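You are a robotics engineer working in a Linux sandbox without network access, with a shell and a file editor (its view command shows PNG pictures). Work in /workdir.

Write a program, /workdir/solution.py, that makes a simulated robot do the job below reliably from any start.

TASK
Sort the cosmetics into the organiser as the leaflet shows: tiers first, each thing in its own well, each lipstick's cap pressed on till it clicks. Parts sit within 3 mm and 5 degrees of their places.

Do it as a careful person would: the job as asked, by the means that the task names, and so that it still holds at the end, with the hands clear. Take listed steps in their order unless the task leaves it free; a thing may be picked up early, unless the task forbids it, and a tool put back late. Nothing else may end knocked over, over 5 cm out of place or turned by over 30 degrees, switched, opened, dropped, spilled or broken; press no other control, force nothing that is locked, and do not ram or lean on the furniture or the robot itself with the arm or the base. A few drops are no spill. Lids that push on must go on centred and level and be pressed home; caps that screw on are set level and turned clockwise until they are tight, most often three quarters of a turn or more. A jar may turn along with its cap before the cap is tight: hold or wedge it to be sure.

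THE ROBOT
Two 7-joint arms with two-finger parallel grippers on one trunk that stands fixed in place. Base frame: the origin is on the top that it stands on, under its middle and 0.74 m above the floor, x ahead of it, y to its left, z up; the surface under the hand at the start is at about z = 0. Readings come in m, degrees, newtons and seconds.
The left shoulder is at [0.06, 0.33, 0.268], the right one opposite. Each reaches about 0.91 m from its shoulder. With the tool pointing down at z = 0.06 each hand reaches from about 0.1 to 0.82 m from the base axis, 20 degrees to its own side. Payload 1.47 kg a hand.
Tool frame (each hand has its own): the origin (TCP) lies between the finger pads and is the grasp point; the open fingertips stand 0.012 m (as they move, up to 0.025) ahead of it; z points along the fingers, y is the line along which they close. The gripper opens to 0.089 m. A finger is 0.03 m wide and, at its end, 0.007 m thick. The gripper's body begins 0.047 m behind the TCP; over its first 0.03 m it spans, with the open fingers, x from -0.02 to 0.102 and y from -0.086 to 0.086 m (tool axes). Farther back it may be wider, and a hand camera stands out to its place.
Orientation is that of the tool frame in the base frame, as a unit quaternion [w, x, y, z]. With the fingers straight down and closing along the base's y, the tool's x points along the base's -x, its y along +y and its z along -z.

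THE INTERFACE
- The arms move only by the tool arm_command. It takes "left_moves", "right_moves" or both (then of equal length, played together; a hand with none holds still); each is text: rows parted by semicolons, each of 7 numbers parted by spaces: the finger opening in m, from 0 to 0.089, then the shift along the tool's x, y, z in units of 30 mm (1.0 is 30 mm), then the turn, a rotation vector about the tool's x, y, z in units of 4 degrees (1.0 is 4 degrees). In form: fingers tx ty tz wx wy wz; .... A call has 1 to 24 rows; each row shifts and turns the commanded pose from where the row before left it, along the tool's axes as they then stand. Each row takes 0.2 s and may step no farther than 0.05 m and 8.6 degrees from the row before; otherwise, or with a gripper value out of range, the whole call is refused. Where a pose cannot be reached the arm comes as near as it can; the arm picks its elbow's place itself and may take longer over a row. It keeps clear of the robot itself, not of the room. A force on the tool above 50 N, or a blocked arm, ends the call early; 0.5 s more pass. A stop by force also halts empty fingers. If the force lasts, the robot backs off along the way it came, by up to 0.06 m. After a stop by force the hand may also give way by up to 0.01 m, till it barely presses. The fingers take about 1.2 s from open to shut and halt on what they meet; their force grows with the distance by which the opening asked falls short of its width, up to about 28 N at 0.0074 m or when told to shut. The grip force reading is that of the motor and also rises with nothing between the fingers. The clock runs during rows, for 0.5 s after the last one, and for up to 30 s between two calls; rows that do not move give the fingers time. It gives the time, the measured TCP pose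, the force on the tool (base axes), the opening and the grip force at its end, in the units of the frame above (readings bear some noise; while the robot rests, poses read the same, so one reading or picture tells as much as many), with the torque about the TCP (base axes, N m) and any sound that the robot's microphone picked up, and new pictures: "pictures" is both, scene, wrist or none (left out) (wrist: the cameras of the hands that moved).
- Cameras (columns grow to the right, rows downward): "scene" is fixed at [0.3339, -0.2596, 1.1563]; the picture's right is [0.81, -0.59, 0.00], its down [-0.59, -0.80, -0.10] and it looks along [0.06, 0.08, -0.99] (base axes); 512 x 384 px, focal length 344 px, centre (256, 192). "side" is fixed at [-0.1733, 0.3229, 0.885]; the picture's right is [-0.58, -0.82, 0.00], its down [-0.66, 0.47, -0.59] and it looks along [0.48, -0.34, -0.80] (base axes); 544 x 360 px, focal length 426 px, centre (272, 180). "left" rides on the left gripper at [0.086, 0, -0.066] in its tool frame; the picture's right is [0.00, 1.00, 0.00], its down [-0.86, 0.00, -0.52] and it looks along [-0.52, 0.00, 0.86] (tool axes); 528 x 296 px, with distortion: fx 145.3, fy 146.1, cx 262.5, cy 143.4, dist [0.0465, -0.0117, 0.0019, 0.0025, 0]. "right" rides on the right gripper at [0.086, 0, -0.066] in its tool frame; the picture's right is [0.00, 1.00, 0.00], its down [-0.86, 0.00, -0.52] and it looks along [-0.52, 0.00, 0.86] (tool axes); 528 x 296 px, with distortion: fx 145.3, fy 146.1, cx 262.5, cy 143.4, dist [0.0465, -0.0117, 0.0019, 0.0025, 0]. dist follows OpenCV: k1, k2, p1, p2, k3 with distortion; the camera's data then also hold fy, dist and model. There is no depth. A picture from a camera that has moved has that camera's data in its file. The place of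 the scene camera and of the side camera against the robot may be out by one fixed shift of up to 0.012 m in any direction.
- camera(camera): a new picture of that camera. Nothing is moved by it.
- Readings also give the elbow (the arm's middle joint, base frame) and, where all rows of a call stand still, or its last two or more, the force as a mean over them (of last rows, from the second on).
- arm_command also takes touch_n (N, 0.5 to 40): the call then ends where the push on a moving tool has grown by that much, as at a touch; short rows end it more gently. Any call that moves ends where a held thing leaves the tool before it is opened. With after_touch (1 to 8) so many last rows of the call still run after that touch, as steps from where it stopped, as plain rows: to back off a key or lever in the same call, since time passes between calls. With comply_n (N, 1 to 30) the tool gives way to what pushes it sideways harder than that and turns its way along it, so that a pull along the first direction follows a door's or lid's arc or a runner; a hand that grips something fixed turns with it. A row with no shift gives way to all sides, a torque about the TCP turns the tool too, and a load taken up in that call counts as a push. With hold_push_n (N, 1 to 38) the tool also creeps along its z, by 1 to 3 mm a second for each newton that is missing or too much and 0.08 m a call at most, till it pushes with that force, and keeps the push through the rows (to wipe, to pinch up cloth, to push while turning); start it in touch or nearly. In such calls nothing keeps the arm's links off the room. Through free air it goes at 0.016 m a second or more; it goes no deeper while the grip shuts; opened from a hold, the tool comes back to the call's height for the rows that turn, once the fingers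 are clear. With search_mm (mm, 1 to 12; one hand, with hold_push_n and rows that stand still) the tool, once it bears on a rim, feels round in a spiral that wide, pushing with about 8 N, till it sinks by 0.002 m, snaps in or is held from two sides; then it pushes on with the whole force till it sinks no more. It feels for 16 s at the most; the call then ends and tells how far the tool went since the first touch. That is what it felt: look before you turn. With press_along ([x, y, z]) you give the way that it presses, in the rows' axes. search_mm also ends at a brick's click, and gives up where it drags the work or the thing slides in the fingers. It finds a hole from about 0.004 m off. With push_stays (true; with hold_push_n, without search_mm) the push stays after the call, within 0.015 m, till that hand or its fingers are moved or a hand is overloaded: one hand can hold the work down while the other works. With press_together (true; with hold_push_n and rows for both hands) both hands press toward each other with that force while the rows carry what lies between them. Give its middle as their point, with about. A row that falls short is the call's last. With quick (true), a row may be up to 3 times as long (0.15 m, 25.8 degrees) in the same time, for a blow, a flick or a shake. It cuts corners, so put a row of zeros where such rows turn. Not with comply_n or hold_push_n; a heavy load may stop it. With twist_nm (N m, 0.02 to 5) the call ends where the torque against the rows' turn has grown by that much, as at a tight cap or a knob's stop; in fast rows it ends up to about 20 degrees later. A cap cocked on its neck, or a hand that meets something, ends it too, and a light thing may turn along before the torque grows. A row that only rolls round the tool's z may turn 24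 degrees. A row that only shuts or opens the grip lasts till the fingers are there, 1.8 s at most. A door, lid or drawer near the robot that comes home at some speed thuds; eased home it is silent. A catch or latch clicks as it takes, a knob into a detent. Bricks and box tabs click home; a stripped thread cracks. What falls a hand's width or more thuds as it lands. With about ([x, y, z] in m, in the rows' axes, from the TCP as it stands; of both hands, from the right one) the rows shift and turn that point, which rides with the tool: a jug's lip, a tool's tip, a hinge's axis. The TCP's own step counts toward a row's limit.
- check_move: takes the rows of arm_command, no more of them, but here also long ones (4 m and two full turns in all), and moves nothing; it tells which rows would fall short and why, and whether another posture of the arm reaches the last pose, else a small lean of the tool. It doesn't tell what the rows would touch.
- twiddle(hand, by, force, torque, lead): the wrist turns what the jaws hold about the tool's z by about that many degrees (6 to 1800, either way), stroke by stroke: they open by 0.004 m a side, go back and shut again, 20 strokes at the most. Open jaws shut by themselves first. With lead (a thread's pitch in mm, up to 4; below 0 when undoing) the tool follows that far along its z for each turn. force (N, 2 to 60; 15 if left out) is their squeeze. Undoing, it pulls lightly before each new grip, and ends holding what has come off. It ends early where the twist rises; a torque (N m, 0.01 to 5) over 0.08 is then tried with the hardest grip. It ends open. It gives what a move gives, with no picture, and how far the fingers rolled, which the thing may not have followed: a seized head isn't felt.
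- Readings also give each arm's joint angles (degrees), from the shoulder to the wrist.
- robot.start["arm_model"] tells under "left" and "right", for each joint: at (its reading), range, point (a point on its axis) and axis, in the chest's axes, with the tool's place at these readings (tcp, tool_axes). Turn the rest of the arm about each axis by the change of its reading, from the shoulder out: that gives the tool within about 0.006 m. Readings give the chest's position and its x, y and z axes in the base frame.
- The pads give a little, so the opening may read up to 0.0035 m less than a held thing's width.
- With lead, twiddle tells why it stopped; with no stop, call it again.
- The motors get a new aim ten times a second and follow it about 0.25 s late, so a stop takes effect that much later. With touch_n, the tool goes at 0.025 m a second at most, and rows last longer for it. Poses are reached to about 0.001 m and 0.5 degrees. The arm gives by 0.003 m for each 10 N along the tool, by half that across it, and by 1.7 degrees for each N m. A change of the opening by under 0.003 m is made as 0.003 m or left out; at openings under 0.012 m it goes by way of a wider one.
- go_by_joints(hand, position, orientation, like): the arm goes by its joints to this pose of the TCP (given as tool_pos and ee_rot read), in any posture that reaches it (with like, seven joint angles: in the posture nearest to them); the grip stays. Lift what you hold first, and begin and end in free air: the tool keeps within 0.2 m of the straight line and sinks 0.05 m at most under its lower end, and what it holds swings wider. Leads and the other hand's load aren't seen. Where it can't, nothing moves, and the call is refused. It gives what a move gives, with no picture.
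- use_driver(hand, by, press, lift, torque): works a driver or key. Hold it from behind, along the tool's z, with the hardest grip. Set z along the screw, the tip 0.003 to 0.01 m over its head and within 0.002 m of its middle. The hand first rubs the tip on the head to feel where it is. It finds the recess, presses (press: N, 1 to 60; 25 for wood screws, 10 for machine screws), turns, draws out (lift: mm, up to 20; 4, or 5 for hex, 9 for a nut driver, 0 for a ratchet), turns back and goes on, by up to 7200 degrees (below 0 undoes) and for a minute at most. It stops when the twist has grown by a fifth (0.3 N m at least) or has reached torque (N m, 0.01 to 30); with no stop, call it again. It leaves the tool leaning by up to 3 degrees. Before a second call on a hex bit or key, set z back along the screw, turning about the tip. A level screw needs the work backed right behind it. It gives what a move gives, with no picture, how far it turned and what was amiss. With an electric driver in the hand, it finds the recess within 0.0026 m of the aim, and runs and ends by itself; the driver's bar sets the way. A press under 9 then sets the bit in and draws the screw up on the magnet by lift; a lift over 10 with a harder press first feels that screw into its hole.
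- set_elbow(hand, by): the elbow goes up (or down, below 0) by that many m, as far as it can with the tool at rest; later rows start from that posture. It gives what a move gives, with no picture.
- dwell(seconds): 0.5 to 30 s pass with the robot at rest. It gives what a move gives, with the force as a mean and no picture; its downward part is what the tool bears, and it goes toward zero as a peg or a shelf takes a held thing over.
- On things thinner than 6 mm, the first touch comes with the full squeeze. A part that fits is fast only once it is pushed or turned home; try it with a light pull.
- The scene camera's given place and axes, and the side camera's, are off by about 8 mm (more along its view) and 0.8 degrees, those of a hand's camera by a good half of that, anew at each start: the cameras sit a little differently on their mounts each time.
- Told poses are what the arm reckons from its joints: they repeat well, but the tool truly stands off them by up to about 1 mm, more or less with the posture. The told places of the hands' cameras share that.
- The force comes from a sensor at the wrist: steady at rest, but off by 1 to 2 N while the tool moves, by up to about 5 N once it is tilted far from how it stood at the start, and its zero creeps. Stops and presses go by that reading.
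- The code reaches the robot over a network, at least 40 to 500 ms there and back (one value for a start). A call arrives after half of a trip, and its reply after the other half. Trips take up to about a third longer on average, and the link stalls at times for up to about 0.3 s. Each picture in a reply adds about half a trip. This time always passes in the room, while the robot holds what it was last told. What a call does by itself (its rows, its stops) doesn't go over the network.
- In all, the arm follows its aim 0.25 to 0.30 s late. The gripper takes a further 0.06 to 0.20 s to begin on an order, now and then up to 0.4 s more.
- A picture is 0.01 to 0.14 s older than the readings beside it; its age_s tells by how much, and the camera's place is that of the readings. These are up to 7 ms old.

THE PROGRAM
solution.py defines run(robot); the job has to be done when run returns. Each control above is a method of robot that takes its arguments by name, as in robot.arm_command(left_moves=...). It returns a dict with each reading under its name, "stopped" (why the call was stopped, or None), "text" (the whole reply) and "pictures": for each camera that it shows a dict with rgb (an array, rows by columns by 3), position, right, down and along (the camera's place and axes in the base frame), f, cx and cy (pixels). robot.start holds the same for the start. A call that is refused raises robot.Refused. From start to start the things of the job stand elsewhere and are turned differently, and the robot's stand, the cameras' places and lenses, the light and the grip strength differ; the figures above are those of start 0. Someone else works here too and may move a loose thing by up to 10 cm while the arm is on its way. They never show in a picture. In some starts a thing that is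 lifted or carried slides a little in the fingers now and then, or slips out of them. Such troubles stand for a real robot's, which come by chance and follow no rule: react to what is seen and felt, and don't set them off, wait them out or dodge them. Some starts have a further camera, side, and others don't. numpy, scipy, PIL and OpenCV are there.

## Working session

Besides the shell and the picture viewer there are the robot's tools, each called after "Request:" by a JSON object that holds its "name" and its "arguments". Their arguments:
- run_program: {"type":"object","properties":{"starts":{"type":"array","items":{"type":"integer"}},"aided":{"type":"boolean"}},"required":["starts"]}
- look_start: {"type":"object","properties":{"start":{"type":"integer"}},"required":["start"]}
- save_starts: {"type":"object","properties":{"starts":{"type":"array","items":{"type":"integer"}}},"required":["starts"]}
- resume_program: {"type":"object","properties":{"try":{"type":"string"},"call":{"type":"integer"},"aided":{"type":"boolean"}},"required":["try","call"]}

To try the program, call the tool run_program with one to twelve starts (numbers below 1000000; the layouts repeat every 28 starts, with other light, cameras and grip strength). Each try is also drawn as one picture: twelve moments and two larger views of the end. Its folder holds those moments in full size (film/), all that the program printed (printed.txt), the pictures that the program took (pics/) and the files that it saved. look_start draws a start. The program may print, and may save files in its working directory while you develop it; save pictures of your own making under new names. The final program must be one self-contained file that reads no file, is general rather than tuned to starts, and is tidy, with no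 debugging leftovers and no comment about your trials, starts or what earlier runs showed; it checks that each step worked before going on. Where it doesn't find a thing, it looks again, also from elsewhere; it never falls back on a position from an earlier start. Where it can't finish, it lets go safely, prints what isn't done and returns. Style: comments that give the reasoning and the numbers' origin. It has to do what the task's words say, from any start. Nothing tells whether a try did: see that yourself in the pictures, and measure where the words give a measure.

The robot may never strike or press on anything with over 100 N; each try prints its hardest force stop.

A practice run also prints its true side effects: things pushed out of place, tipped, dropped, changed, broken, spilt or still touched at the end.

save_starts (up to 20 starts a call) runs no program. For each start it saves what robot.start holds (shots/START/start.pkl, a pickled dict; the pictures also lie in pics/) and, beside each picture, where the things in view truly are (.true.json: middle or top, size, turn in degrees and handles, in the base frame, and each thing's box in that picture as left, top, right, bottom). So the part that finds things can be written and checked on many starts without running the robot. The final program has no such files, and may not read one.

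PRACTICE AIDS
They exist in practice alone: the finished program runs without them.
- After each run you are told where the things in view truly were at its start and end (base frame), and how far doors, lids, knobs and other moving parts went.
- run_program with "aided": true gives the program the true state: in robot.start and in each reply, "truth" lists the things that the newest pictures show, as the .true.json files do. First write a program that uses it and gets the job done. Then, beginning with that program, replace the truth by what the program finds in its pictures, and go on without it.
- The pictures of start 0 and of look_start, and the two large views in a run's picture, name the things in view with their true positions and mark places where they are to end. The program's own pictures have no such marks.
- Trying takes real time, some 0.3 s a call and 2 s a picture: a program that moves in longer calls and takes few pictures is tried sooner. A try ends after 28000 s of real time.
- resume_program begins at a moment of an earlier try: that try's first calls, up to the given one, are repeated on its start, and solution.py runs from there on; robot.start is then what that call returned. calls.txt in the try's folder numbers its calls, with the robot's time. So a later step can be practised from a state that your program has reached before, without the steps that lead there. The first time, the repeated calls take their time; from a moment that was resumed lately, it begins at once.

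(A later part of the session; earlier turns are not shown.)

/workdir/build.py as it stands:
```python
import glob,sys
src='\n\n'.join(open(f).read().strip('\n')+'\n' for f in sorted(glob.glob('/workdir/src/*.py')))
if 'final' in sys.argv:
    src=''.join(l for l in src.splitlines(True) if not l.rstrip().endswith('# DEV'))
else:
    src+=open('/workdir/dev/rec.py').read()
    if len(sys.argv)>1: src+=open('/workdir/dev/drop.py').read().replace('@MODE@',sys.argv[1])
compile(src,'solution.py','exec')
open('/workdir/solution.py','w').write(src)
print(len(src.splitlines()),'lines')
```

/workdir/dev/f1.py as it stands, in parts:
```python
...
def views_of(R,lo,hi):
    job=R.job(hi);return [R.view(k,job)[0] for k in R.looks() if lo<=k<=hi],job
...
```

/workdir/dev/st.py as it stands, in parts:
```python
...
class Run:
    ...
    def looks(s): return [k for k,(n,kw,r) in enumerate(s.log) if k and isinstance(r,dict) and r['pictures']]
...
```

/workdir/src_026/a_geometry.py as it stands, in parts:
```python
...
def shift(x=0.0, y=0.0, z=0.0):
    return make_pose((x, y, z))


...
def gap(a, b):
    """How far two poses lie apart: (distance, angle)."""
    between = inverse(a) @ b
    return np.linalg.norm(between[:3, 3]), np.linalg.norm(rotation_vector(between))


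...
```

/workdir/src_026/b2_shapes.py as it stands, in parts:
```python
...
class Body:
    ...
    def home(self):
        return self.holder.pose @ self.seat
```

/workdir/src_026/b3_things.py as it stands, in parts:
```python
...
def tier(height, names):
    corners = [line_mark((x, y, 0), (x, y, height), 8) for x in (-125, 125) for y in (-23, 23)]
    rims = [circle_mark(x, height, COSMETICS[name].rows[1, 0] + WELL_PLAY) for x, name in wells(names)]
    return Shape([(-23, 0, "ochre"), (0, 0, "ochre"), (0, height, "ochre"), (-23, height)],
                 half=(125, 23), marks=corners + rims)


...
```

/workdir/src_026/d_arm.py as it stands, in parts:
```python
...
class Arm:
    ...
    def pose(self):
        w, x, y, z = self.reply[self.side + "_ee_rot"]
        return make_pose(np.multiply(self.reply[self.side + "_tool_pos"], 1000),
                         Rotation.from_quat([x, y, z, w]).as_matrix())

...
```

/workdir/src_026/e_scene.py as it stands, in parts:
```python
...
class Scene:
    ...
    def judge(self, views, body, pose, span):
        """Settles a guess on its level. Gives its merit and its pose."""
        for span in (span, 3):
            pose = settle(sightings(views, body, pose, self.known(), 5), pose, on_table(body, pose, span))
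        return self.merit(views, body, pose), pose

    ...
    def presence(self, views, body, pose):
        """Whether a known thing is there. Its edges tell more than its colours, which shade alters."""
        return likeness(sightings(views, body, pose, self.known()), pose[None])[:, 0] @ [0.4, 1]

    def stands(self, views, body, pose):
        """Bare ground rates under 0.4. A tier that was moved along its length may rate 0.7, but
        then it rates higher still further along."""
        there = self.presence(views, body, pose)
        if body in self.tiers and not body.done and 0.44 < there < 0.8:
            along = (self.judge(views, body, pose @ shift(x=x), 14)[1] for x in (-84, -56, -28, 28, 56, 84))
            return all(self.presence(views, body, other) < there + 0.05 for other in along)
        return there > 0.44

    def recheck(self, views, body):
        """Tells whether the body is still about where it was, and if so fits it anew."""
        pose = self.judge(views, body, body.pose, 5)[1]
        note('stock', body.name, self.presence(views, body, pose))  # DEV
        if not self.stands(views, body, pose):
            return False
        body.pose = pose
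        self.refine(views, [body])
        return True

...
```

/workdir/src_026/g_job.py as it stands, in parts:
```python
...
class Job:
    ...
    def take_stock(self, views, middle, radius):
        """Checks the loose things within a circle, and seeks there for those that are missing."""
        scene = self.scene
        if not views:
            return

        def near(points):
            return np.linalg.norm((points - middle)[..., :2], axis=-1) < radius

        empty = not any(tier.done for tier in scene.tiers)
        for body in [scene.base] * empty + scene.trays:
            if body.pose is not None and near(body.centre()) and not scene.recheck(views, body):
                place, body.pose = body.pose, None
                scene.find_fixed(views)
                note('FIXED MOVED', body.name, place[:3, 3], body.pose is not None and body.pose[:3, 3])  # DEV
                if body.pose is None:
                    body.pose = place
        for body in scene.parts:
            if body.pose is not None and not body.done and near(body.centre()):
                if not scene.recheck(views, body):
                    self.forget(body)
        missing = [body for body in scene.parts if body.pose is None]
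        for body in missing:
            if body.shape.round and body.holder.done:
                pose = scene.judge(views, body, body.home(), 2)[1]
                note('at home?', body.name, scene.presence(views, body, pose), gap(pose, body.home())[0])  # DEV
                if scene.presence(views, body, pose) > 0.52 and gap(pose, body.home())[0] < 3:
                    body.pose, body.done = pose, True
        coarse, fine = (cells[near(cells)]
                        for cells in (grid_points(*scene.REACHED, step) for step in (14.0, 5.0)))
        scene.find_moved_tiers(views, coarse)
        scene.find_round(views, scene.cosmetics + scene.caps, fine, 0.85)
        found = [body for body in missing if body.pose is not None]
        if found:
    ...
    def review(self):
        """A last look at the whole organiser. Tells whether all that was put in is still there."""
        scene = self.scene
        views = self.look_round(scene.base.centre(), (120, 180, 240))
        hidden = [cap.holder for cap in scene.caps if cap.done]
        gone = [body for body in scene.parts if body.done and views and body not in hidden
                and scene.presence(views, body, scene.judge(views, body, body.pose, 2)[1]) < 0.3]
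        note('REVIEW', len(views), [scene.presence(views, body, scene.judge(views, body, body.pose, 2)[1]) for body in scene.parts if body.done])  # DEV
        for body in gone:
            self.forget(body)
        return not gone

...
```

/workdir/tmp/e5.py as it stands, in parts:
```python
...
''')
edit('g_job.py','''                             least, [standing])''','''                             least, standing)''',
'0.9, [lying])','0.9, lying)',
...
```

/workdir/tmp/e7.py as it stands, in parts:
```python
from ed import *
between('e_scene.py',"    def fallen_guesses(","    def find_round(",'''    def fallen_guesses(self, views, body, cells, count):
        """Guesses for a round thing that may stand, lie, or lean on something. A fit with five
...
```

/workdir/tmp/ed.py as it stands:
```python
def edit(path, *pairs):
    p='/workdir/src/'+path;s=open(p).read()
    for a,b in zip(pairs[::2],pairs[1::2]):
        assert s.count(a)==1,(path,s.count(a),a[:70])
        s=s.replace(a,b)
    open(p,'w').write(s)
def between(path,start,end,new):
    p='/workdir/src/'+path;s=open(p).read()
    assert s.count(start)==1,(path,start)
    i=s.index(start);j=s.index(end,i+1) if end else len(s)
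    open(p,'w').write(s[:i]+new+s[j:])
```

View /workdir/tmp/a.png

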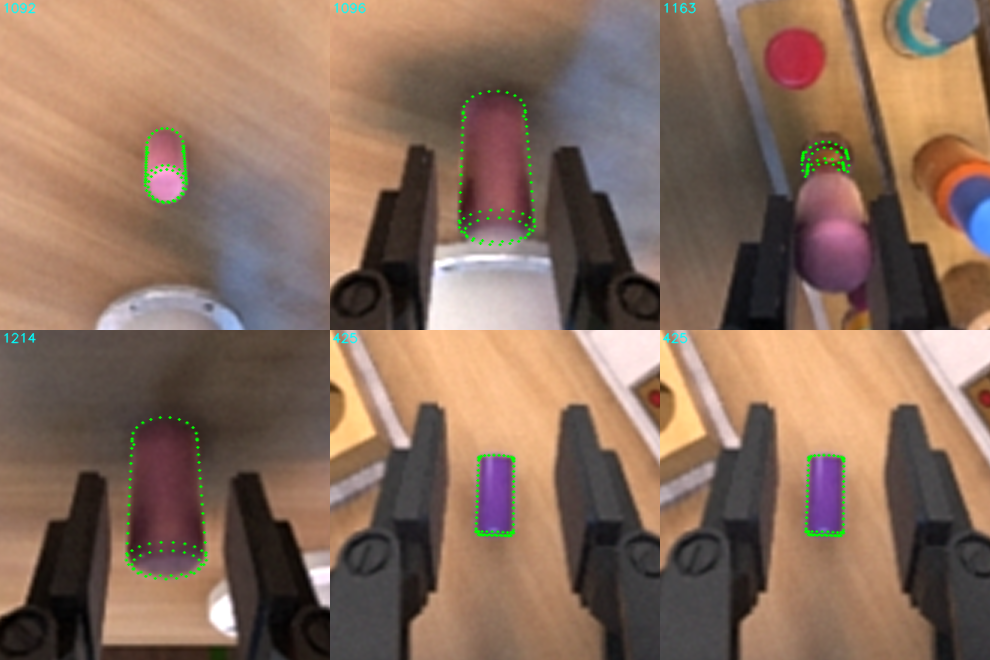

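```bash
cd /workdir; grep -h "REVIEW" runs/02[1356]_*/notes.txt | cut -c1-150 | tail -22; grep -h "FIXED\|at home" runs/02*/notes.txt | cut -c1-80 | awk '{printf "%s | ",$0}' | sed 's/at home? //g' | fold -w 200
```

```text
1301 REVIEW 3 [.98 1.06 1.01 .71 .75 1.08 .93 1.14 .76 .87 1.13 .75 .74 1.13 .00 .30 .92 .94 .87]
1309 REVIEW 3 [1.06 1.09 1.04 .73 .69 1.06 .91 1.11 .77 .77 .98 .69 .77 1.02 .23 .76 .10 .89 .84]
2145 REVIEW 3 [.99 1.04 1.04 .75 .74 1.06 .99 1.16 .80 .81 1.16 .77 .69 1.14 .23 .97 1.05 .92]
1137 REVIEW 3 [.99 1.05 .98 .68 .75 1.10 .91 1.13 .76 .85 1.14 .77 .73 1.12 .16 .04 .27 .93 .98 .88]
1258 REVIEW 3 [.90 1.01 1.05 .62 .63 1.07 .89 1.10 .70 .81 1.05 .68 .64 1.06 .08 .14 .16 .89 1.00 .79]
1060 REVIEW 3 [.99 1.07 1.05 .68 .70 1.11 .94 1.13 .75 .79 1.11 .73 .77 1.13 .46 .46 .26 .96 1.03 .87]
1106 REVIEW 3 [.90 1.04 .95 .66 .66 1.02 .88 1.10 .71 .86 1.11 .66 .70 1.09 -.02 .00 .07 .97 1.06 .89]
1724 REVIEW 3 []
1072 REVIEW 3 [.93 1.03 1.01 .69 .73 1.09 .95 1.14 .72 .85 1.15 .74 .59 1.11 .03 .39 .07 .92 1.05 .89]
1551 REVIEW 3 [.83 1.03 1.02 .71 .72 1.09 .94 1.13 .78 .87 1.16 .72 .71 1.14 .00 .00 .07 .95 .98 .85]
1127 REVIEW 3 [.97 1.05 1.05 .71 .74 1.08 .95 1.16 .78 .85 1.05 .75 .84 1.12 .12 .23 .14 .95 .92 .85]
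1348 REVIEW 3 [.88 .96 1.01 .69 .75 1.05 .94 1.13 .76 .90 1.12 .76 .67 1.10 -.04 .36 .04 .94 1.01 .89]
2852 REVIEW 3 [1.05 1.00 1.11 .67 .95 1.12 .80 1.10 .71 .76 1.13 .11 .39 .64 .92 .98]
1182 REVIEW 3 [.88 1.04 .69 .70 1.05 .92 1.11 .82 .93 1.14 .76]
2047 REVIEW 2 [1.00 1.09 1.08 .62 .71 .90 .82 .85 1.02 .65 .95 .72 .00 1.03]
1356 REVIEW 3 [.98 1.06 1.04 .66 .68 1.14 .89 1.12 .72 .78 1.10 .69 .69 1.11 .00 .25 .10 .95 1.00 .85]
1261 REVIEW 3 [.98 1.00 .71 .71 1.13 .95 1.14 .65 .75 1.00 .73 1.13 .00 .06 .13 .94 1.03 .89]
1421 REVIEW 3 [.91 1.00 .99 .71 .75 1.07 .93 1.15 .72 .90 1.17 .75 .67 1.14 .53 .00 .13 .97 .97 .89]
1250 REVIEW 3 [.90 1.02 .98 .67 .72 1.05 .92 1.14 .77 .90 1.16 .70 .76 1.10 -.14 .00 .21 .99 1.00 .85]
1047 REVIEW 3 [.90 1.01 1.00 .69 .70 1.07 .93 1.12 .71 .90 1.16 .74 .64 1.10 .08 .31 .29 .88 1.04 .87]
1227 REVIEW 3 [.97 1.04 1.04 .67 .70 1.08 .96 1.14 .80 .85 1.12 .69 .88 1.08 .04 .00 .05 .95 .98 .80]
1084 REVIEW 3 [.95 1.02 .99 .69 .74 1.07 .92 1.15 .75 .82 1.14 .75 .69 1.12 .45 .00 .18 .95 1.04 .89]
168 high tier -.06 1.91 | 243 high tier -.11 .67 | 767 tube .12 1.21 | 1317 glitter .23 6.8 | 1637 purple lipstick -.05 1.80 | 1718 purple lipstick .10 7.2 | 1998 red lipstick .27 2.21 | 1998 pink lip
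stick .14 2.40 | 1998 purple lipstick .16 1.72 | 2093 red lipstick .30 4.3 | 2093 pink lipstick .07 2.43 | 2093 purple lipstick .17 2.88 | 2120 red lipstick .19 2.71 | 2120 pink lipstick .23 2.13 | 21
20 purple lipstick .17 2.91 | 2215 red lipstick .23 .70 | 2215 pink lipstick .27 1.27 | 2215 purple lipstick .10 3.3 | 2241 red lipstick .12 2.94 | 2241 pink lipstick .25 2.13 | 2241 purple lipstick .
19 1.27 | 2327 red lipstick .27 1.05 | 2327 pink lipstick .07 1.00 | 2327 purple lipstick .19 3.9 | 2415 red lipstick .31 3.0 | 2415 pink lipstick .32 2.04 | 2415 purple lipstick .16 4.2 | 2503 red li
pstick .31 1.01 | 2503 pink lipstick .15 1.70 | 2503 purple lipstick .12 3.5 | 2591 red lipstick .32 3.8 | 2591 pink lipstick .32 1.67 | 2591 purple lipstick .01 .67 | 2679 red lipstick .37 2.79 | 267
9 pink lipstick .13 1.13 | 2679 purple lipstick .15 3.7 | 2768 red lipstick .16 1.92 | 2768 pink lipstick .19 2.11 | 2768 purple lipstick .02 .94 | 1097 pink cap .18 2.70 | 1235 red lipstick .25 .88 |
 1235 pink lipstick .20 .91 | 1235 purple lipstick .12 3.3 | 1329 red lipstick .28 4.3 | 1329 pink lipstick .38 .70 | 1329 purple lipstick -.03 2.01 | 1356 red lipstick .06 3.2 | 1356 pink lipstick .2
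5 2.68 | 1356 purple lipstick .09 2.36 | 1449 red lipstick .27 4.0 | 1449 pink lipstick .34 1.67 | 1449 purple lipstick .00 1.05 | 1475 red lipstick .08 1.64 | 1475 pink lipstick .31 .67 | 1475 purple
 lipstick .12 .00 | 1563 red lipstick .41 3.6 | 1563 pink lipstick .14 2.98 | 1563 purple lipstick .12 .00 | 1652 red lipstick .28 3.5 | 1652 pink lipstick .25 5.0 | 1652 purple lipstick .05 2.44 | 17
40 red lipstick .25 3.8 | 1740 pink lipstick .36 3.9 | 1740 purple lipstick .02 3.1 | 1829 red lipstick .30 3.5 | 1829 pink lipstick .26 4.5 | 1829 purple lipstick .04 2.29 | 1919 red lipstick .26 4.6
 | 1919 pink lipstick .33 2.35 | 1919 purple lipstick .10 2.21 | 2007 red lipstick .33 3.4 | 2007 pink lipstick .22 4.3 | 2007 purple lipstick .03 .82 | 740 middle tier .98 .67 | 886 glitter -.12 .67 
| 974 glitter .37 1.30 | 1242 glitter .32 1.33 | 1334 glitter .40 2.47 | 1334 pink cap .08 4.2 | 1595 glitter .34 2.11 | 1595 red lipstick .26 2.12 | 1595 pink lipstick .12 1.11 | 1595 purple lipstick
 .49 1.12 | 1621 glitter .25 4.0 | 1621 red lipstick .30 .56 | 1621 pink lipstick .25 .50 | 1621 purple lipstick .11 2.07 | 1714 glitter .35 1.80 | 1714 red lipstick .28 1.99 | 1714 pink lipstick .18 
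1.64 | 1714 purple lipstick .35 2.00 | 1740 glitter .17 .45 | 1740 red lipstick .11 2.48 | 1740 pink lipstick .35 1.67 | 1740 purple lipstick .12 1.24 | 1834 glitter .31 1.26 | 1834 red lipstick .31 2
.14 | 1834 pink lipstick .20 3.6 | 1834 purple lipstick .15 2.41 | 1860 glitter .22 .00 | 1860 red lipstick .27 .67 | 1860 pink lipstick .36 1.93 | 1860 purple lipstick .27 .75 | 1953 glitter .34 1.33
 | 1953 red lipstick .28 2.20 | 1953 pink lipstick .20 .12 | 1953 purple lipstick .20 1.94 | 2039 glitter .37 1.64 | 2039 red lipstick .24 2.76 | 2039 pink lipstick .24 .24 | 2039 purple lipstick .38 
2.00 | 2129 glitter .33 1.30 | 2129 red lipstick .29 2.47 | 2129 pink lipstick .22 .89 | 2129 purple lipstick .12 1.96 | 2215 glitter .35 1.91 | 2215 red lipstick .27 2.70 | 2215 pink lipstick .18 .15
 | 2215 purple lipstick .35 2.00 | 2295 glitter .36 1.35 | 2295 red lipstick .25 2.47 | 2295 pink lipstick .10 2.67 | 2295 purple lipstick .28 3.5 | 2384 glitter .35 1.92 | 2384 red lipstick .28 2.47 
| 2384 pink lipstick .21 .47 | 2384 purple lipstick .19 3.4 | 2472 glitter .34 2.40 | 2472 red lipstick .25 2.35 | 2472 pink lipstick .20 1.33 | 2472 purple lipstick .15 3.7 | 2558 glitter .36 1.49 | 
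2558 red lipstick .24 2.21 | 2558 pink lipstick .17 1.31 | 2558 purple lipstick .31 2.12 | 119 low tier .04 1.80 | 198 low tier .05 4.6 | 1538 red lipstick .20 3.6 | 1538 purple lipstick .07 2.34 | 16
36 red lipstick .17 3.0 | 1636 purple lipstick .11 1.60 | 1663 red lipstick .10 2.94 | 1663 purple lipstick .25 .59 | 1756 red lipstick .17 3.0 | 1756 purple lipstick -.03 2.63 | 1847 red lipstick .18
 2.24 | 1847 purple lipstick .04 4.2 | 1935 red lipstick .19 3.0 | 1935 purple lipstick -.02 2.54 | 2027 red lipstick .18 1.73 | 2027 purple lipstick .16 4.0 | 135 low tier .97 2.55 | 824 glitter .71 
1.35 | 1211 red lipstick .33 .59 | 1211 purple lipstick .14 .21 | 1301 red lipstick .02 3.2 | 1301 purple lipstick .22 2.85 | 1327 red lipstick .16 1.80 | 1327 purple lipstick .28 1.29 | 1420 red lips
tick .08 1.60 | 1420 purple lipstick .17 1.40 | 1510 red lipstick .00 2.26 | 1510 purple lipstick .20 2.73 | 1599 red lipstick .07 3.6 | 1599 purple lipstick .09 2.54 | 1689 red lipstick .02 2.57 | 16
89 purple lipstick .12 .93 | 145 middle tier -.06 4.2 | 1108 purple lipstick .17 1.56 | 1202 purple lipstick .07 2.57 | 1290 purple lipstick -.02 1.99 | 148 middle tier -.00 6.4 | 1142 pink cap .27 4.
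6 | 1285 pink cap .31 3.6 | 1402 red lipstick .32 .47 | 1402 purple lipstick .34 1.11 | 1402 pink cap .31 4.1 | 1439 red lipstick .27 2.43 | 1439 purple lipstick .05 2.64 | 1439 pink cap .08 4.0 | 153
4 red lipstick .32 .09 | 1534 purple lipstick .20 2.00 | 1534 pink cap .31 4.0 | 1575 red lipstick .11 2.63 | 1575 purple lipstick .17 .21 | 1575 pink cap .07 2.24 | 1662 red lipstick .33 .21 | 1662 p
urple lipstick .09 1.10 | 1824 red lipstick .37 1.99 | 1824 purple lipstick .10 2.36 | 1912 red lipstick .35 2.76 | 1912 purple lipstick .25 1.00 | 2000 red lipstick .42 1.26 | 2000 purple lipstick .1
5 3.4 | 2089 red lipstick .36 1.09 | 2089 purple lipstick .16 .75 | 231 high tier .14 5.6 | 1082 pink cap .23 5.3 | 1135 pink cap .27 5.8 | 152 low tier .53 4.7 | 249 low tier .53 3.9 | 417 low tier .
63 6.5 | 417 middle tier .12 4.1 | 503 low tier .47 3.5 | 503 high tier -.00 2.99 | 523 low tier .47 2.12 | 523 high tier -.13 4.8 | 621 low tier .53 2.97 | 621 high tier -.07 1.57 | 717 low tier .55 
3.7 | 717 high tier -.07 1.97 | 1013 low tier .55 4.6 | 1013 high tier -.06 1.88 | 1070 low tier .56 2.11 | 1070 high tier .03 2.43 | 1114 low tier .56 2.01 | 1114 high tier .04 3.4 | 1156 low tier .5
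6 1.99 | 1156 high tier .03 3.4 | 1244 low tier .49 4.6 | 1244 high tier -.00 2.67 | 1332 low tier .53 3.9 | 1332 high tier -.07 2.04 | 1390 low tier .54 4.0 | 1390 high tier -.03 2.63 | 1449 low tier
 .53 3.00 | 1449 high tier -.07 .93 | 1508 low tier .53 2.36 | 1508 high tier -.05 3.0 | 208 middle tier .09 5.5 | 1190 wax -.11 8.3 | 135 low tier -.04 2.59 | 181 low tier -.05 3.1 | 215 low tier -.0
2 3.5 | 253 low tier .07 5.0 | 354 middle tier .02 6.4 | 393 middle tier .72 5.0 | 430 middle tier .72 3.6 | 527 high tier .16 3.7 | 563 high tier .65 3.3 | 159 low tier -.01 1.21 | 204 low tier -.01 
.55 | 239 low tier -.03 1.26 | 291 low tier .94 1.35 | 329 middle tier .17 5.4 | 367 middle tier 1.08 1.79 | 467 high tier .99 6.4 | 155 low tier -.13 4.3 | 253 low tier -.00 2.40 | 348 low tier -.00 
2.02 | 382 low tier -.08 2.11 | 382 middle tier -.11 4.7 | 419 low tier .11 4.0 | 419 middle tier -.11 .79 | 580 low tier -.03 1.42 | 142 middle tier -.09 2.87 | 190 middle tier -.10 5.2 | 227 low tie
r .36 5.3 | 275 low tier .36 6.0 | 353 middle tier .00 1.93 | 401 middle tier .01 5.8 | 446 middle tier .05 6.6 | 525 high tier .54 1.79 | 558 high tier .33 3.8 | 588 blusher -.15 4.1 | 843 milk -.11 
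1.49 | 1021 red lipstick .10 2.55 | 944 mascara .01 1.42 | 1040 mascara -.02 .94 | 1091 mascara .05 .81 | 1091 tube .13 1.74 | 1132 mascara -.03 2.27 | 1132 blusher -.07 .67 | 1375 mascara .02 2.51 | 
1435 mascara .12 3.0 | 1465 mascara -.23 3.6 | 1465 cologne .13 3.4 | 1576 mascara .05 4.8 | 1576 cologne -.06 .67 | 1619 mascara .00 .00 | 1619 cologne .06 2.85 | 1656 mascara .00 .00 | 1656 cologne 
.11 5.7 | 1695 mascara .00 .00 | 1695 cologne .13 6.1 | 1732 mascara .00 .00 | 1732 cologne .14 4.6 | 1779 mascara .11 3.0 | 1779 primer -.14 2.40 | 1859 mascara .12 4.9 | 1859 milk -.21 2.28 | 1899 m
ascara -.02 4.7 | 1899 milk -.14 .67 | 2084 mascara .00 .00 | 2084 cologne .04 1.73 | 2120 mascara .00 .00 | 2120 cologne .04 .94 | 2160 mascara .00 .00 | 2160 cologne .04 .88 | 2194 mascara .00 .00 |
 2194 cologne .08 2.61 | 2231 mascara .00 .00 | 2231 cologne .05 4.3 | 2268 mascara .00 .00 | 2268 cologne .03 3.2 | 2418 mascara .04 1.79 | 2418 red lipstick .61 1.49 | 2733 mascara .03 5.0 | 2733 pu
rple cap .12 5.6 | 2839 mascara .02 2.22 | 2839 purple cap .13 5.4 | 811 aloe -.15 .37 | 1034 milk -.18 5.0 | 700 tube .05 1.84 | 700 blusher -.10 2.27 | 719 blusher -.09 1.33 | 778 blusher -.06 3.5 |
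 860 FIXED MOVED dark tray [528 86.2 .00] False | 860 tube .22 2.97 | 860 aloe -.05 4.2 | 860 milk -.19 5.6 | 860 foundation -.26 1.93 | 971 FIXED MOVED dark tray [528 86.2 .00] False | 971 tube -.01 
1.33 | 971 aloe -.22 4.0 | 971 milk -.08 6.1 | 971 foundation -.02 1.33 | 989 FIXED MOVED dark tray [528 86.2 .00] False | 989 tube .18 6.0 | 989 aloe -.15 3.4 | 989 foundation -.17 4.7 | 1095 FIXED M
OVED dark tray [528 86.2 .00] False | 1095 tube .00 2.47 | 1095 aloe -.23 3.8 | 1095 foundation -.03 1.84 | 1115 FIXED MOVED dark tray [528 86.2 .00] [697 -251 .00] | 1115 tube .08 2.44 | 1115 aloe -.
13 4.7 | 1115 foundation -.04 4.9 | 1224 tube -.01 1.41 | 1224 aloe -.22 4.6 | 1224 foundation -.03 1.88 | 1329 tube -.01 2.12 | 1329 aloe -.22 5.1 | 1329 foundation -.02 1.84 | 1371 tube -.00 2.43 | 
1371 aloe -.10 3.8 | 1371 cologne .69 .21 | 1371 foundation -.02 4.7 | 1451 tube .42 5.5 | 1451 aloe .00 .00 | 1451 milk .00 .00 | 1451 foundation .00 .00 | 1634 tube -.01 1.55 | 1634 aloe -.21 5.5 | 
1634 foundation -.01 .55 | 1739 tube -.00 1.88 | 1739 aloe -.20 5.3 | 1739 foundation -.03 2.83 | 1926 tube .04 2.21 | 1926 aloe -.21 6.1 | 1926 foundation .08 4.1 | 1926 purple lipstick .10 5.1 | 836
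 glitter .24 4.6 | 1118 pink cap .25 4.6 | 1205 pink lipstick .69 .45 | 1237 pink cap .21 3.8 | 1030 red lipstick .09 4.8 | 1216 pink cap .00 2.11 | 1281 pink cap .00 .00 | 
```

```bash
cd /workdir/tmp; cat > e8.py <<'E'
from ed import *
between('e_scene.py',"    def stands(","    def recheck(",'''    def loaded(self, body):
        return any(part.done and part.holder is body for part in self.parts)

    def stands(self, views, body, pose):
        """Bare ground rates up to 0.2 as a round thing and up to 0.4 as a big one, while a thing in
        the hand's shade may rate as low as 0.35. A tier that was moved along its length may rate
        0.7, but then it rates higher still further along."""
        there = self.presence(views, body, pose)
        if body in self.tiers and not body.done and 0.44 < there < 0.8:
            along = (self.judge(views, body, pose @ shift(x=x), 14)[1] for x in (-84, -56, -28, 28, 56, 84))
            return all(self.presence(views, body, other) < there + 0.05 for other in along)
        lenient = len(views) == 1 and (body.shape.round or body.done or self.loaded(body))
        return there > (0.28 if lenient else 0.44)

''')
edit('g_job.py',"""        empty = not any(tier.done for tier in scene.tiers)
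        for body in [scene.base] * empty + scene.trays:
""","""        for body in [scene.base] * (not scene.loaded(scene.base)) + scene.trays:
""","""            if body.shape.round and body.holder.done:
""","""            if body.shape.round and body.holder.done or scene.loaded(body):
""")
E
python3 e8.py; cd ..; python3 build.py; cd dev; cat > h2.py <<'E'
from f4 import *
R=Run('026_start53');views,job=views_of(R,781,808);sc=job.scene;b=sc.by['middle tier'];b.pose=None
p=sc.judge(views,b,b.home(),2)[1];print(len(views),sc.presence(views,b,p),S.gap(p,b.home()),sc.loaded(b))
E
OMP_NUM_THREADS=1 python3 h2.py; cat ../src/b2_shapes.py | sed -n '120,160p'
```

```text
2370 lines
5 1.000705809397859 (np.float64(1.1411012353795635), np.float64(0.20241769549689256)) True
    count = max(1, round(np.linalg.norm(way) / spacing))
    return start + np.outer((np.arange(count) + 0.5) / count, way), np.tile(unit(way), (count, 1))


def circle_mark(x, z, radius):
    angles = np.linspace(0, 2 * np.pi, 20, endpoint=False)
    out = np.c_[np.cos(angles), np.sin(angles), 0 * angles]
    return [x, 0, z] + radius * out, np.cross([0, 0, 1], out)


class Body:
    """A thing of the job: its shape, and its pose once it has been found."""

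    def __init__(self, name, shape, holder=None, seat=None):
        self.name, self.shape = name, shape
        self.holder, self.seat = holder, seat    # the body that it belongs in, and its pose in that
        self.pose = None
        self.doubt = 4.0                         # how far the pose may be out
        self.last_place = None                   # where it was when it went missing
        self.moved = False                       # whether it has gone missing since it was first seen
        self.done = False

    def centre(self, pose=None):
        return transform(self.pose if pose is None else pose, np.array([0, 0, self.shape.height / 2]))

    def top(self):
        return transform(self.pose, self.shape.hull)[:, 2].max()

    def distance(self, points):
        return self.shape.distance(transform(inverse(self.pose), points))

    def upright(self):
        return self.pose[2, 2] > 0.7

    def home(self):
        return self.holder.pose @ self.seat
```

```bash
cd /workdir/tmp; python3 - <<'E'
from ed import *
edit('g_job.py',"scene.judge(views, body, body.pose, 2)[1]) < 0.3]","scene.judge(views, body, body.pose, 2)[1]) < 0.48]",
'''"""A last look at the whole organiser. Tells whether all that was put in is still there."""''',
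'''"""A last look at the whole organiser. Tells whether all that was put in is still there.

        An empty well rates up to 0.42 as its thing, a full one 0.55 or more.
        """''')
E
cd ..; python3 build.py all
```

```text
2433 lines
```

Request:
{"name": "run_program", "arguments": {"starts": [47,50,54,73], "aided": true}}

```text
start 47: the program ran to its end; ended at 3408 s after 1725 calls; force stops 0; side effects: none; picture: runs/027_start47/film.png
truly, at the start (base frame, m): low tier middle [0.36, -0.253, 0.013], turned -3.0 degrees; lipstick middle [0.304, 0.368, 0.038], turned -106.0 degrees; lipstick middle [0.242, 0.386, 0.038], turned -106.0 degrees; lipstick middle [0.207, 0.263, 0.038], turned -106.0 degrees; glitter pot middle [0.225, 0.324, 0.022], turned -106.0 degrees; hair wax pot middle [0.189, 0.201, 0.023], turned -106.0 degrees; middle tier middle [0.299, -0.333, 0.02], turned -4.0 degrees; cologne bottle middle [0.268, 0.245, 0.039], turned -106.0 degrees; primer bottle middle [0.286, 0.306, 0.045], turned -106.0 degrees; foundation bottle middle [0.454, 0.33, 0.047], turned -90.0 degrees; cleansing milk bottle middle [0.455, 0.202, 0.046], turned -90.0 degrees; high tier middle [0.297, -0.448, 0.028], turned -14.0 degrees; hand cream tube middle [0.518, 0.266, 0.053], turned -90.0 degrees; aloe gel bottle middle [0.519, 0.202, 0.06], turned -90.0 degrees; mascara middle [0.454, 0.266, 0.052], turned -90.0 degrees; blusher brush middle [0.455, 0.138, 0.055], turned -90.0 degrees
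truly, at the end (base frame, m): low tier middle [0.277, -0.059, 0.023], turned -90.0 degrees; lipstick middle [0.277, 0.039, 0.054], turned -152.0 degrees; lipstick middle [0.277, -0.01, 0.054], turned -91.0 degrees; lipstick middle [0.277, -0.059, 0.054], turned -90.0 degrees; glitter pot middle [0.276, -0.108, 0.038], turned 90.0 degrees; hair wax pot middle [0.276, -0.158, 0.039], turned -94.0 degrees; middle tier middle [0.328, -0.06, 0.03], turned -90.0 degrees; cologne bottle middle [0.327, 0.038, 0.066], turned -91.0 degrees; primer bottle middle [0.327, -0.028, 0.072], turned -90.0 degrees; foundation bottle middle [0.328, -0.093, 0.073], turned -88.0 degrees; cleansing milk bottle middle [0.328, -0.158, 0.072], turned -85.0 degrees; high tier middle [0.379, -0.059, 0.038], turned -90.0 degrees; hand cream tube middle [0.379, 0.038, 0.093], turned -87.0 degrees; aloe gel bottle middle [0.379, -0.011, 0.1], turned 174.0 degrees; mascara middle [0.378, -0.059, 0.092], turned -95.0 degrees; blusher brush middle [0.379, -0.109, 0.095], turned 28.0 degrees
the middle tier has slipped out of the fingers
the red cap has slipped out of the fingers
the pink cap has slipped out of the fingers
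the purple cap isn't where it was
the purple cap has slipped out of the fingers
the kabuki has slipped out of the fingers
the tube has slipped out of the fingers
the blusher has slipped out of the fingers
the aloe has slipped out of the fingers
the red lipstick has slipped out of the fingers
all is in its place

start 50: the program ran to its end; ended at 4020 s after 2023 calls; force stops 0; side effects: none; picture: runs/027_start50/film.png
truly, at the start (base frame, m): low tier middle [0.38, -0.442, 0.013], turned 4.0 degrees; lipstick middle [0.204, 0.168, 0.038], turned -75.0 degrees; lipstick middle [0.142, 0.151, 0.038], turned -75.0 degrees; lipstick middle [0.176, 0.028, 0.038], turned -75.0 degrees; glitter pot middle [0.159, 0.09, 0.022], turned -75.0 degrees; hair wax pot middle [0.193, -0.034, 0.023], turned -75.0 degrees; middle tier middle [0.269, -0.551, 0.02], turned 4.0 degrees; cologne bottle middle [0.238, 0.045, 0.039], turned -75.0 degrees; primer bottle middle [0.221, 0.107, 0.045], turned -75.0 degrees; foundation bottle middle [0.503, 0.185, 0.047], turned -95.0 degrees; cleansing milk bottle middle [0.493, 0.058, 0.046], turned -95.0 degrees; high tier middle [0.312, -0.713, 0.028], turned -142.0 degrees; hand cream tube middle [0.562, 0.116, 0.053], turned -95.0 degrees; aloe gel bottle middle [0.557, 0.053, 0.06], turned -95.0 degrees; mascara middle [0.498, 0.122, 0.052], turned -95.0 degrees; blusher brush middle [0.488, -0.006, 0.055], turned -95.0 degrees
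truly, at the end (base frame, m): low tier middle [0.277, -0.26, 0.023], turned -90.0 degrees; lipstick middle [0.277, -0.162, 0.054], turned -90.0 degrees; lipstick middle [0.277, -0.211, 0.054], turned 102.0 degrees; lipstick middle [0.276, -0.26, 0.054], turned -87.0 degrees; glitter pot middle [0.277, -0.309, 0.038], turned -91.0 degrees; hair wax pot middle [0.276, -0.358, 0.039], turned -89.0 degrees; middle tier middle [0.328, -0.26, 0.03], turned -90.0 degrees; cologne bottle middle [0.25, -0.032, 0.016], turned -81.0 degrees; primer bottle middle [0.328, -0.227, 0.072], turned -93.0 degrees; foundation bottle middle [0.328, -0.293, 0.073], turned -90.0 degrees; cleansing milk bottle middle [0.328, -0.357, 0.072], turned -90.0 degrees; high tier middle [0.379, -0.26, 0.038], turned -90.0 degrees; hand cream tube middle [0.379, -0.162, 0.093], turned -92.0 degrees; aloe gel bottle middle [0.379, -0.211, 0.1], turned 100.0 degrees; mascara middle [0.379, -0.259, 0.092], turned -90.0 degrees; blusher brush middle [0.379, -0.308, 0.095], turned -90.0 degrees
the middle tier has slipped out of the fingers
the red cap has slipped out of the fingers
the purple cap has slipped out of the fingers
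the right elbow stays where it is: it found no way there; nothing moved
the aloe has slipped out of the fingers
the hand met something over the aloe
the cologne has slipped out of the fingers
the hand met something over the cologne
the hand met something over the cologne
the hand met something over the cologne
the hand met something over the cologne
the hand met something over the cologne
the primer has slipped out of the fingers
the hand met something over the cologne
the hand met something over the cologne
the hand met something over the cologne
the hand met something over the cologne
the hand met something over the cologne
the hand met something over the cologne
the pink lipstick has slipped out of the fingers
the left elbow stays where it is: it found no way there; nothing moved
not done: cologne

start 54: the program ran to its end; ended at 2781 s after 1526 calls; force stops 0; side effects: none; picture: runs/027_start54/film.png
truly, at the start (base frame, m): low tier middle [0.39, -0.335, 0.013], turned 179.0 degrees; lipstick middle [0.241, 0.246, 0.038], turned -74.0 degrees; lipstick middle [0.18, 0.228, 0.038], turned -74.0 degrees; lipstick middle [0.216, 0.105, 0.038], turned -74.0 degrees; glitter pot middle [0.198, 0.167, 0.022], turned -74.0 degrees; hair wax pot middle [0.234, 0.044, 0.023], turned -74.0 degrees; middle tier middle [0.3, -0.468, 0.02], turned 8.0 degrees; cologne bottle middle [0.277, 0.123, 0.039], turned -74.0 degrees; primer bottle middle [0.259, 0.185, 0.045], turned -74.0 degrees; foundation bottle middle [0.46, 0.246, 0.047], turned -90.0 degrees; cleansing milk bottle middle [0.46, 0.118, 0.046], turned -90.0 degrees; high tier middle [0.412, -0.576, 0.028], turned -11.0 degrees; hand cream tube middle [0.524, 0.182, 0.053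], turned -90.0 degrees; aloe gel bottle middle [0.524, 0.118, 0.06], turned -90.0 degrees; mascara middle [0.46, 0.182, 0.052], turned -90.0 degrees; blusher brush middle [0.46, 0.054, 0.055], turned -90.0 degrees
truly, at the end (base frame, m): low tier middle [0.277, -0.16, 0.023], turned -90.0 degrees; lipstick middle [0.277, -0.062, 0.054], turned -90.0 degrees; lipstick middle [0.277, -0.111, 0.054], turned 111.0 degrees; lipstick middle [0.277, -0.16, 0.054], turned -90.0 degrees; glitter pot middle [0.277, -0.208, 0.038], turned -90.0 degrees; hair wax pot middle [0.272, -0.255, 0.048], turned -113.0 degrees; middle tier middle [0.329, -0.16, 0.03], turned -90.0 degrees; cologne bottle middle [0.328, -0.062, 0.066], turned -88.0 degrees; primer bottle middle [0.329, -0.127, 0.072], turned -89.0 degrees; foundation bottle middle [0.329, -0.193, 0.073], turned -87.0 degrees; cleansing milk bottle middle [0.329, -0.257, 0.072], turned -94.0 degrees; high tier middle [0.379, -0.16, 0.038], turned -90.0 degrees; hand cream tube middle [0.379, -0.063, 0.093], turned -89.0 degrees; aloe gel bottle middle [0.38, -0.112, 0.1], turned -91.0 degrees; mascara middle [0.379, -0.16, 0.092], turned -91.0 degrees; blusher brush middle [0.379, -0.209, 0.095], turned -82.0 degrees
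the low tier has slipped out of the fingers
the red cap has slipped out of the fingers
the pink cap has slipped out of the fingers
the blusher has slipped out of the fingers
the wax has slipped out of the fingers
the fingers can't get at the wax
the pink lipstick has slipped out of the fingers
the pink lipstick has slipped out of the fingers
the fingers can't get at the wax
the pink cap has slipped out of the fingers
not done: wax

start 73: the program ran to its end; ended at 3399 s after 1680 calls; force stops 0; side effects: none; picture: runs/027_start73/film.png
truly, at the start (base frame, m): low tier middle [0.367, -0.297, 0.013], turned 3.0 degrees; lipstick middle [0.27, 0.303, 0.038], turned -76.0 degrees; lipstick middle [0.208, 0.288, 0.038], turned -76.0 degrees; lipstick middle [0.238, 0.163, 0.038], turned -76.0 degrees; glitter pot middle [0.223, 0.225, 0.022], turned -76.0 degrees; hair wax pot middle [0.254, 0.101, 0.023], turned -76.0 degrees; middle tier middle [0.376, -0.388, 0.02], turned 10.0 degrees; cologne bottle middle [0.301, 0.179, 0.039], turned -76.0 degrees; primer bottle middle [0.285, 0.241, 0.045], turned -76.0 degrees; foundation bottle middle [0.509, 0.334, 0.047], turned -96.0 degrees; cleansing milk bottle middle [0.494, 0.207, 0.046], turned -96.0 degrees; high tier middle [0.343, -0.5, 0.028], turned 173.0 degrees; hand cream tube middle [0.565, 0.264, 0.053], turned -96.0 degrees; aloe gel bottle middle [0.558, 0.2, 0.06], turned -96.0 degrees; mascara middle [0.501, 0.271, 0.052], turned -96.0 degrees; blusher brush middle [0.487, 0.144, 0.055], turned -96.0 degrees
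truly, at the end (base frame, m): low tier middle [0.278, -0.111, 0.023], turned -90.0 degrees; lipstick middle [0.278, -0.013, 0.054], turned -90.0 degrees; lipstick middle [0.278, -0.062, 0.054], turned -162.0 degrees; lipstick middle [0.278, -0.111, 0.054], turned -89.0 degrees; glitter pot middle [0.277, -0.16, 0.038], turned -90.0 degrees; hair wax pot middle [0.278, -0.208, 0.039], turned -89.0 degrees; middle tier middle [0.329, -0.11, 0.03], turned -90.0 degrees; cologne bottle middle [0.329, -0.012, 0.066], turned -89.0 degrees; primer bottle middle [0.329, -0.077, 0.072], turned -89.0 degrees; foundation bottle middle [0.328, -0.143, 0.073], turned -90.0 degrees; cleansing milk bottle middle [0.325, -0.204, 0.072], turned 10.0 degrees; high tier middle [0.38, -0.111, 0.038], turned -90.0 degrees; hand cream tube middle [0.38, -0.013, 0.093], turned -90.0 degrees; aloe gel bottle middle [0.38, -0.062, 0.1], turned -90.0 degrees; mascara middle [0.38, -0.111, 0.092], turned -91.0 degrees; blusher brush middle [0.378, -0.158, 0.096], turned -90.0 degrees
the high tier has slipped out of the fingers
the pink cap has slipped out of the fingers
the pink cap isn't where it was
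the purple cap has slipped out of the fingers
the kabuki has slipped out of the fingers
the kabuki isn't to be seen
the tube has slipped out of the fingers
the kabuki isn't to be seen
the milk has slipped out of the fingers
the milk doesn't sit in its place
the fingers can't get at the milk
the fingers can't get at the milk
the pink lipstick has slipped out of the fingers
the red cap has slipped out of the fingers
not done: kabuki, milk
```

```bash
cd /workdir; grep -E "DROP|TROUBLE|found|PLAN|confirm cologne|width" runs/027_start50/notes.txt | awk '/DROP cologne/{p=1} p&&n++<26' | cut -c1-130; echo; grep -E "DROP|TROUBLE|found|PLAN|at home" runs/027_start54/notes.txt | awk '/DROP wax/{p=1} p&&n++<7' | cut -c1-130; echo;  grep -E "DROP|TROUBLE|found|PLAN|at home|insert|HOME|SEARCH|PUSH|width" runs/027_start73/notes.txt | awk '/DROP milk/{p=1} p&&n++<22' | cut -c1-130; grep "DROP kab" runs/027_start73/notes.txt; cat dev/at.py
```

```text
867 DROP cologne [238 44.8 211] [301 -52.8 252]
867 TROUBLE the cologne has slipped out of the fingers
896 found cologne 1.22 [248 -30.5 15.5] [-.99 -.15 .00] -171
896 PLAN over cologne right [319 198 12.5] .00
901 confirm cologne .81 .84 .71 [.09 .36] .11
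904 TROUBLE the hand met something over the cologne
932 found cologne 1.32 [247 -30.8 15.5] [-.99 -.15 .00] -172
932 PLAN over cologne right [319 198 12.5] .00
939 confirm cologne .79 .91 .74 [-.26 .28] .34
942 TROUBLE the hand met something over the cologne
972 found cologne 1.31 [248 -30.5 15.5] [-.99 -.14 .00] -172
972 PLAN over cologne right [362 -631 12.5] .00
977 confirm cologne .97 1.08 .86 [-.14 -.20] .40
980 TROUBLE the hand met something over the cologne
1009 found cologne 1.33 [247 -30.0 15.5] [-.99 -.14 .00] -172
1009 PLAN over cologne left [500 -186 12.5] .00
1029 confirm cologne .78 .91 .76 [-.33 .20] .08
1032 TROUBLE the hand met something over the cologne
1061 found cologne 1.28 [247 -30.0 15.5] [-.99 -.14 .00] -172
1061 PLAN over cologne left [482 -181 12.5] .00
1066 confirm cologne .80 .90 .73 [.07 -.06] .45
1069 TROUBLE the hand met something over the cologne
1097 found cologne 1.32 [247 -30.5 15.5] [-.99 -.15 .00] -172
1098 PLAN home primer right 1.60 [.00 .00 88.1] -1.00 -105 -.00
1129 width primer 20.9 21.0 33.0
1134 DROP primer [335 -123 216] [335 -179 263]

936 DROP wax [276 -257 193] [276 -258 158]
936 TROUBLE the wax has slipped out of the fingers
980 at home? wax .55 8.4
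1088 at home? wax .45 2.46
1088 found wax .99 [709 -451 18.5] [.37 .93 .00] 68.3
1088 TROUBLE the fingers can't get at the wax
1089 PLAN home red lipstick right 3.9 [-.00 -.00 45.1] -1.00 90.0 .00

1039 DROP milk [437 -69.7 215] [405 -119 241]
1039 TROUBLE the milk has slipped out of the fingers
1066 at home? kabuki .15 4.5
1066 at home? milk -.14 1.99
1066 found milk 1.31 [460 -94.1 18.0] [-1.00 -.03 .00] -178
1066 PLAN over milk right [581 -504 18.0] .00
1097 width milk 34.0 35.9 47.9
1112 PLAN over milk right [410 -570 .00] 1.00
1123 width milk 34.0 35.9 47.9
1136 PLAN home milk right .77 [-.00 .00 66.4] -1.00 .00 -.00
1147 width milk 34.0 35.9 47.9
1161 insert milk [-.05 -.90 17.9] 17.9
1162 PUSH [2.21 -.39 16.1] 16.4
1163 SEARCH [-4.3 -1.94 .90] 2.59  it sank and bears again, or i
1166 HOME milk [-8.3 .20 -.00]
1166 TROUBLE the milk doesn't sit in its place
1195 at home? kabuki .18 4.5
1195 at home? milk .54 4.4
1195 found milk 1.64 [325 -204 72.9] [.00 .00 -1.00] .00
1195 TROUBLE the fingers can't get at the milk
1196 PLAN home foundation left 1.00 [-.00 -.00 87.0] -1.00 60.0 -.00
1212 confirm foundation 1.12 1.14 .96 [.20 -.06] .00
588 DROP kabuki [389 -160 175] [380 -209 181]
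from st import *
# at.py SIZE RUN:x,y,z:lo-hi[:n] crops round a point from the nearest views
size=int(sys.argv[1]);ims=[];RR={}
for arg in sys.argv[2:]:
    run,p,rng,*n=arg.split(':');R=RR.get(run) or RR.setdefault(run,Run(run));p=np.array(eval(p),float);lo,hi=map(int,rng.split('-'))
    vs=[(k,R.view(k)[0]) for k in R.looks() if lo<=k<=hi];vs=[(k,v) for k,v in vs if v.clear[v.cells(p[None])][0]]
    for k,v in sorted(vs,key=lambda kv:np.linalg.norm(kv[1].eye-p))[:int(n[0]) if n else 3]:
        c=v.project(p[None]);u=c[0][0];r=max(20,95*145/c[1][0]);sc=size/2/r
        ims.append(label(cv2.warpAffine(bright(v),np.array([[sc,0,size/2-u[0]*sc],[0,sc,size/2-u[1]*sc]]),(size,size),flags=cv2.INTER_CUBIC),'%s %d'%(run[9:],k)))
montage(ims,'../tmp/a.png',1300//size)
```

```bash
cd /workdir/dev; OMP_NUM_THREADS=1 python3 at.py 260 027_start50:248,-30,15:870-935:3 027_start54:272,-255,48:937-990:4 027_start73:325,-204,72:1164-1196:3; cat > h3.py <<'E'
from st import *
R=Run('027_start50')
for k in (903,904,941,942,980,1032,1069):
    r=R.log[k][2];s='right' if 'right_moves' in R.log[k][1] else 'left';print(k,str(r['stopped'])[:30],r[s+'_tool_pos'],r[s+'_ft_force'],r[s+'_gripper_width'],np.round(r[s+'_ee_rot'],2))
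job=R.job(902);sc=job.scene;print(sc.by['blue tray'].pose[:3].round(2),sc.by['cologne'].pose[:3].round(2))
print([t for t in R.log[901][2]['truth'] if 'colog' in t['name']])
R=Run('027_start73')
for k in (1060,1096,1110,1125,1146,1158):
    k=max(j for j in R.looks() if j<=k);print(k,[(t['centre'],t.get('tilt')) for t in R.log[k][2]['truth'] if 'milk' in t['name']])
E
OMP_NUM_THREADS=1 python3 h3.py
```

```text
903 None [0.2478, -0.0303, 0.1019] [-0.8, 0.1, -1.0] 0.034 [ 0.    1.    0.07 -0.  ]
904 stopped in row 16 (right hand) [0.2473, -0.03, 0.0457] [-1.0, -0.7, 0.7] 0.0344 [ 0.    1.    0.07 -0.  ]
941 None [0.2475, -0.031, 0.1027] [-0.7, 0.3, -0.1] 0.034 [ 0.   -0.07  1.   -0.  ]
942 stopped in row 16 (right hand) [0.2471, -0.0291, 0.0455] [-0.7, -0.5, 0.7] 0.034 [ 0.   -0.07  1.    0.  ]
980 stopped in row 17 (right hand) [0.2548, -0.0294, 0.0456] [-0.5, -0.3, 0.7] 0.0356 [ 0.01  0.97  0.07 -0.22]
1032 stopped in row 16 (left hand): [0.2472, -0.0297, 0.0459] [0.0, -0.6, 0.9] 0.0347 [ 0.   -0.06  1.    0.  ]
1069 stopped in row 17 (left hand): [0.2404, -0.0309, 0.0449] [0.0, 0.1, 0.4] 0.0331 [-0.01  0.97  0.06  0.22]
[[  0.27   0.96   0.   201.52]
 [ -0.96   0.27   0.    65.51]
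 [  0.     0.     1.    -0.  ]] [[ -0.     0.14  -0.99 283.53]
 [ -0.    -0.99  -0.14 -25.25]
 [ -1.     0.     0.    15.5 ]]
[{'name': 'cologne bottle', 'centre': [0.247, -0.029, 0.016], 'size': [0.025, 0.025, 0.072], 'yaw': -81.0, 'tilt': 90, 'foot_top_z': [0.003, 0.028]}]
1056 [([0.461, -0.094, 0.018], 90)]
1093 [([0.461, -0.094, 0.018], 90)]
1104 [([0.562, -0.538, 0.192], 90)]
1124 [([0.561, -0.537, 0.018], 90)]
1143 [([0.411, -0.57, 0.042], 180)]
1157 [([0.328, -0.202, 0.1], 179)]
```

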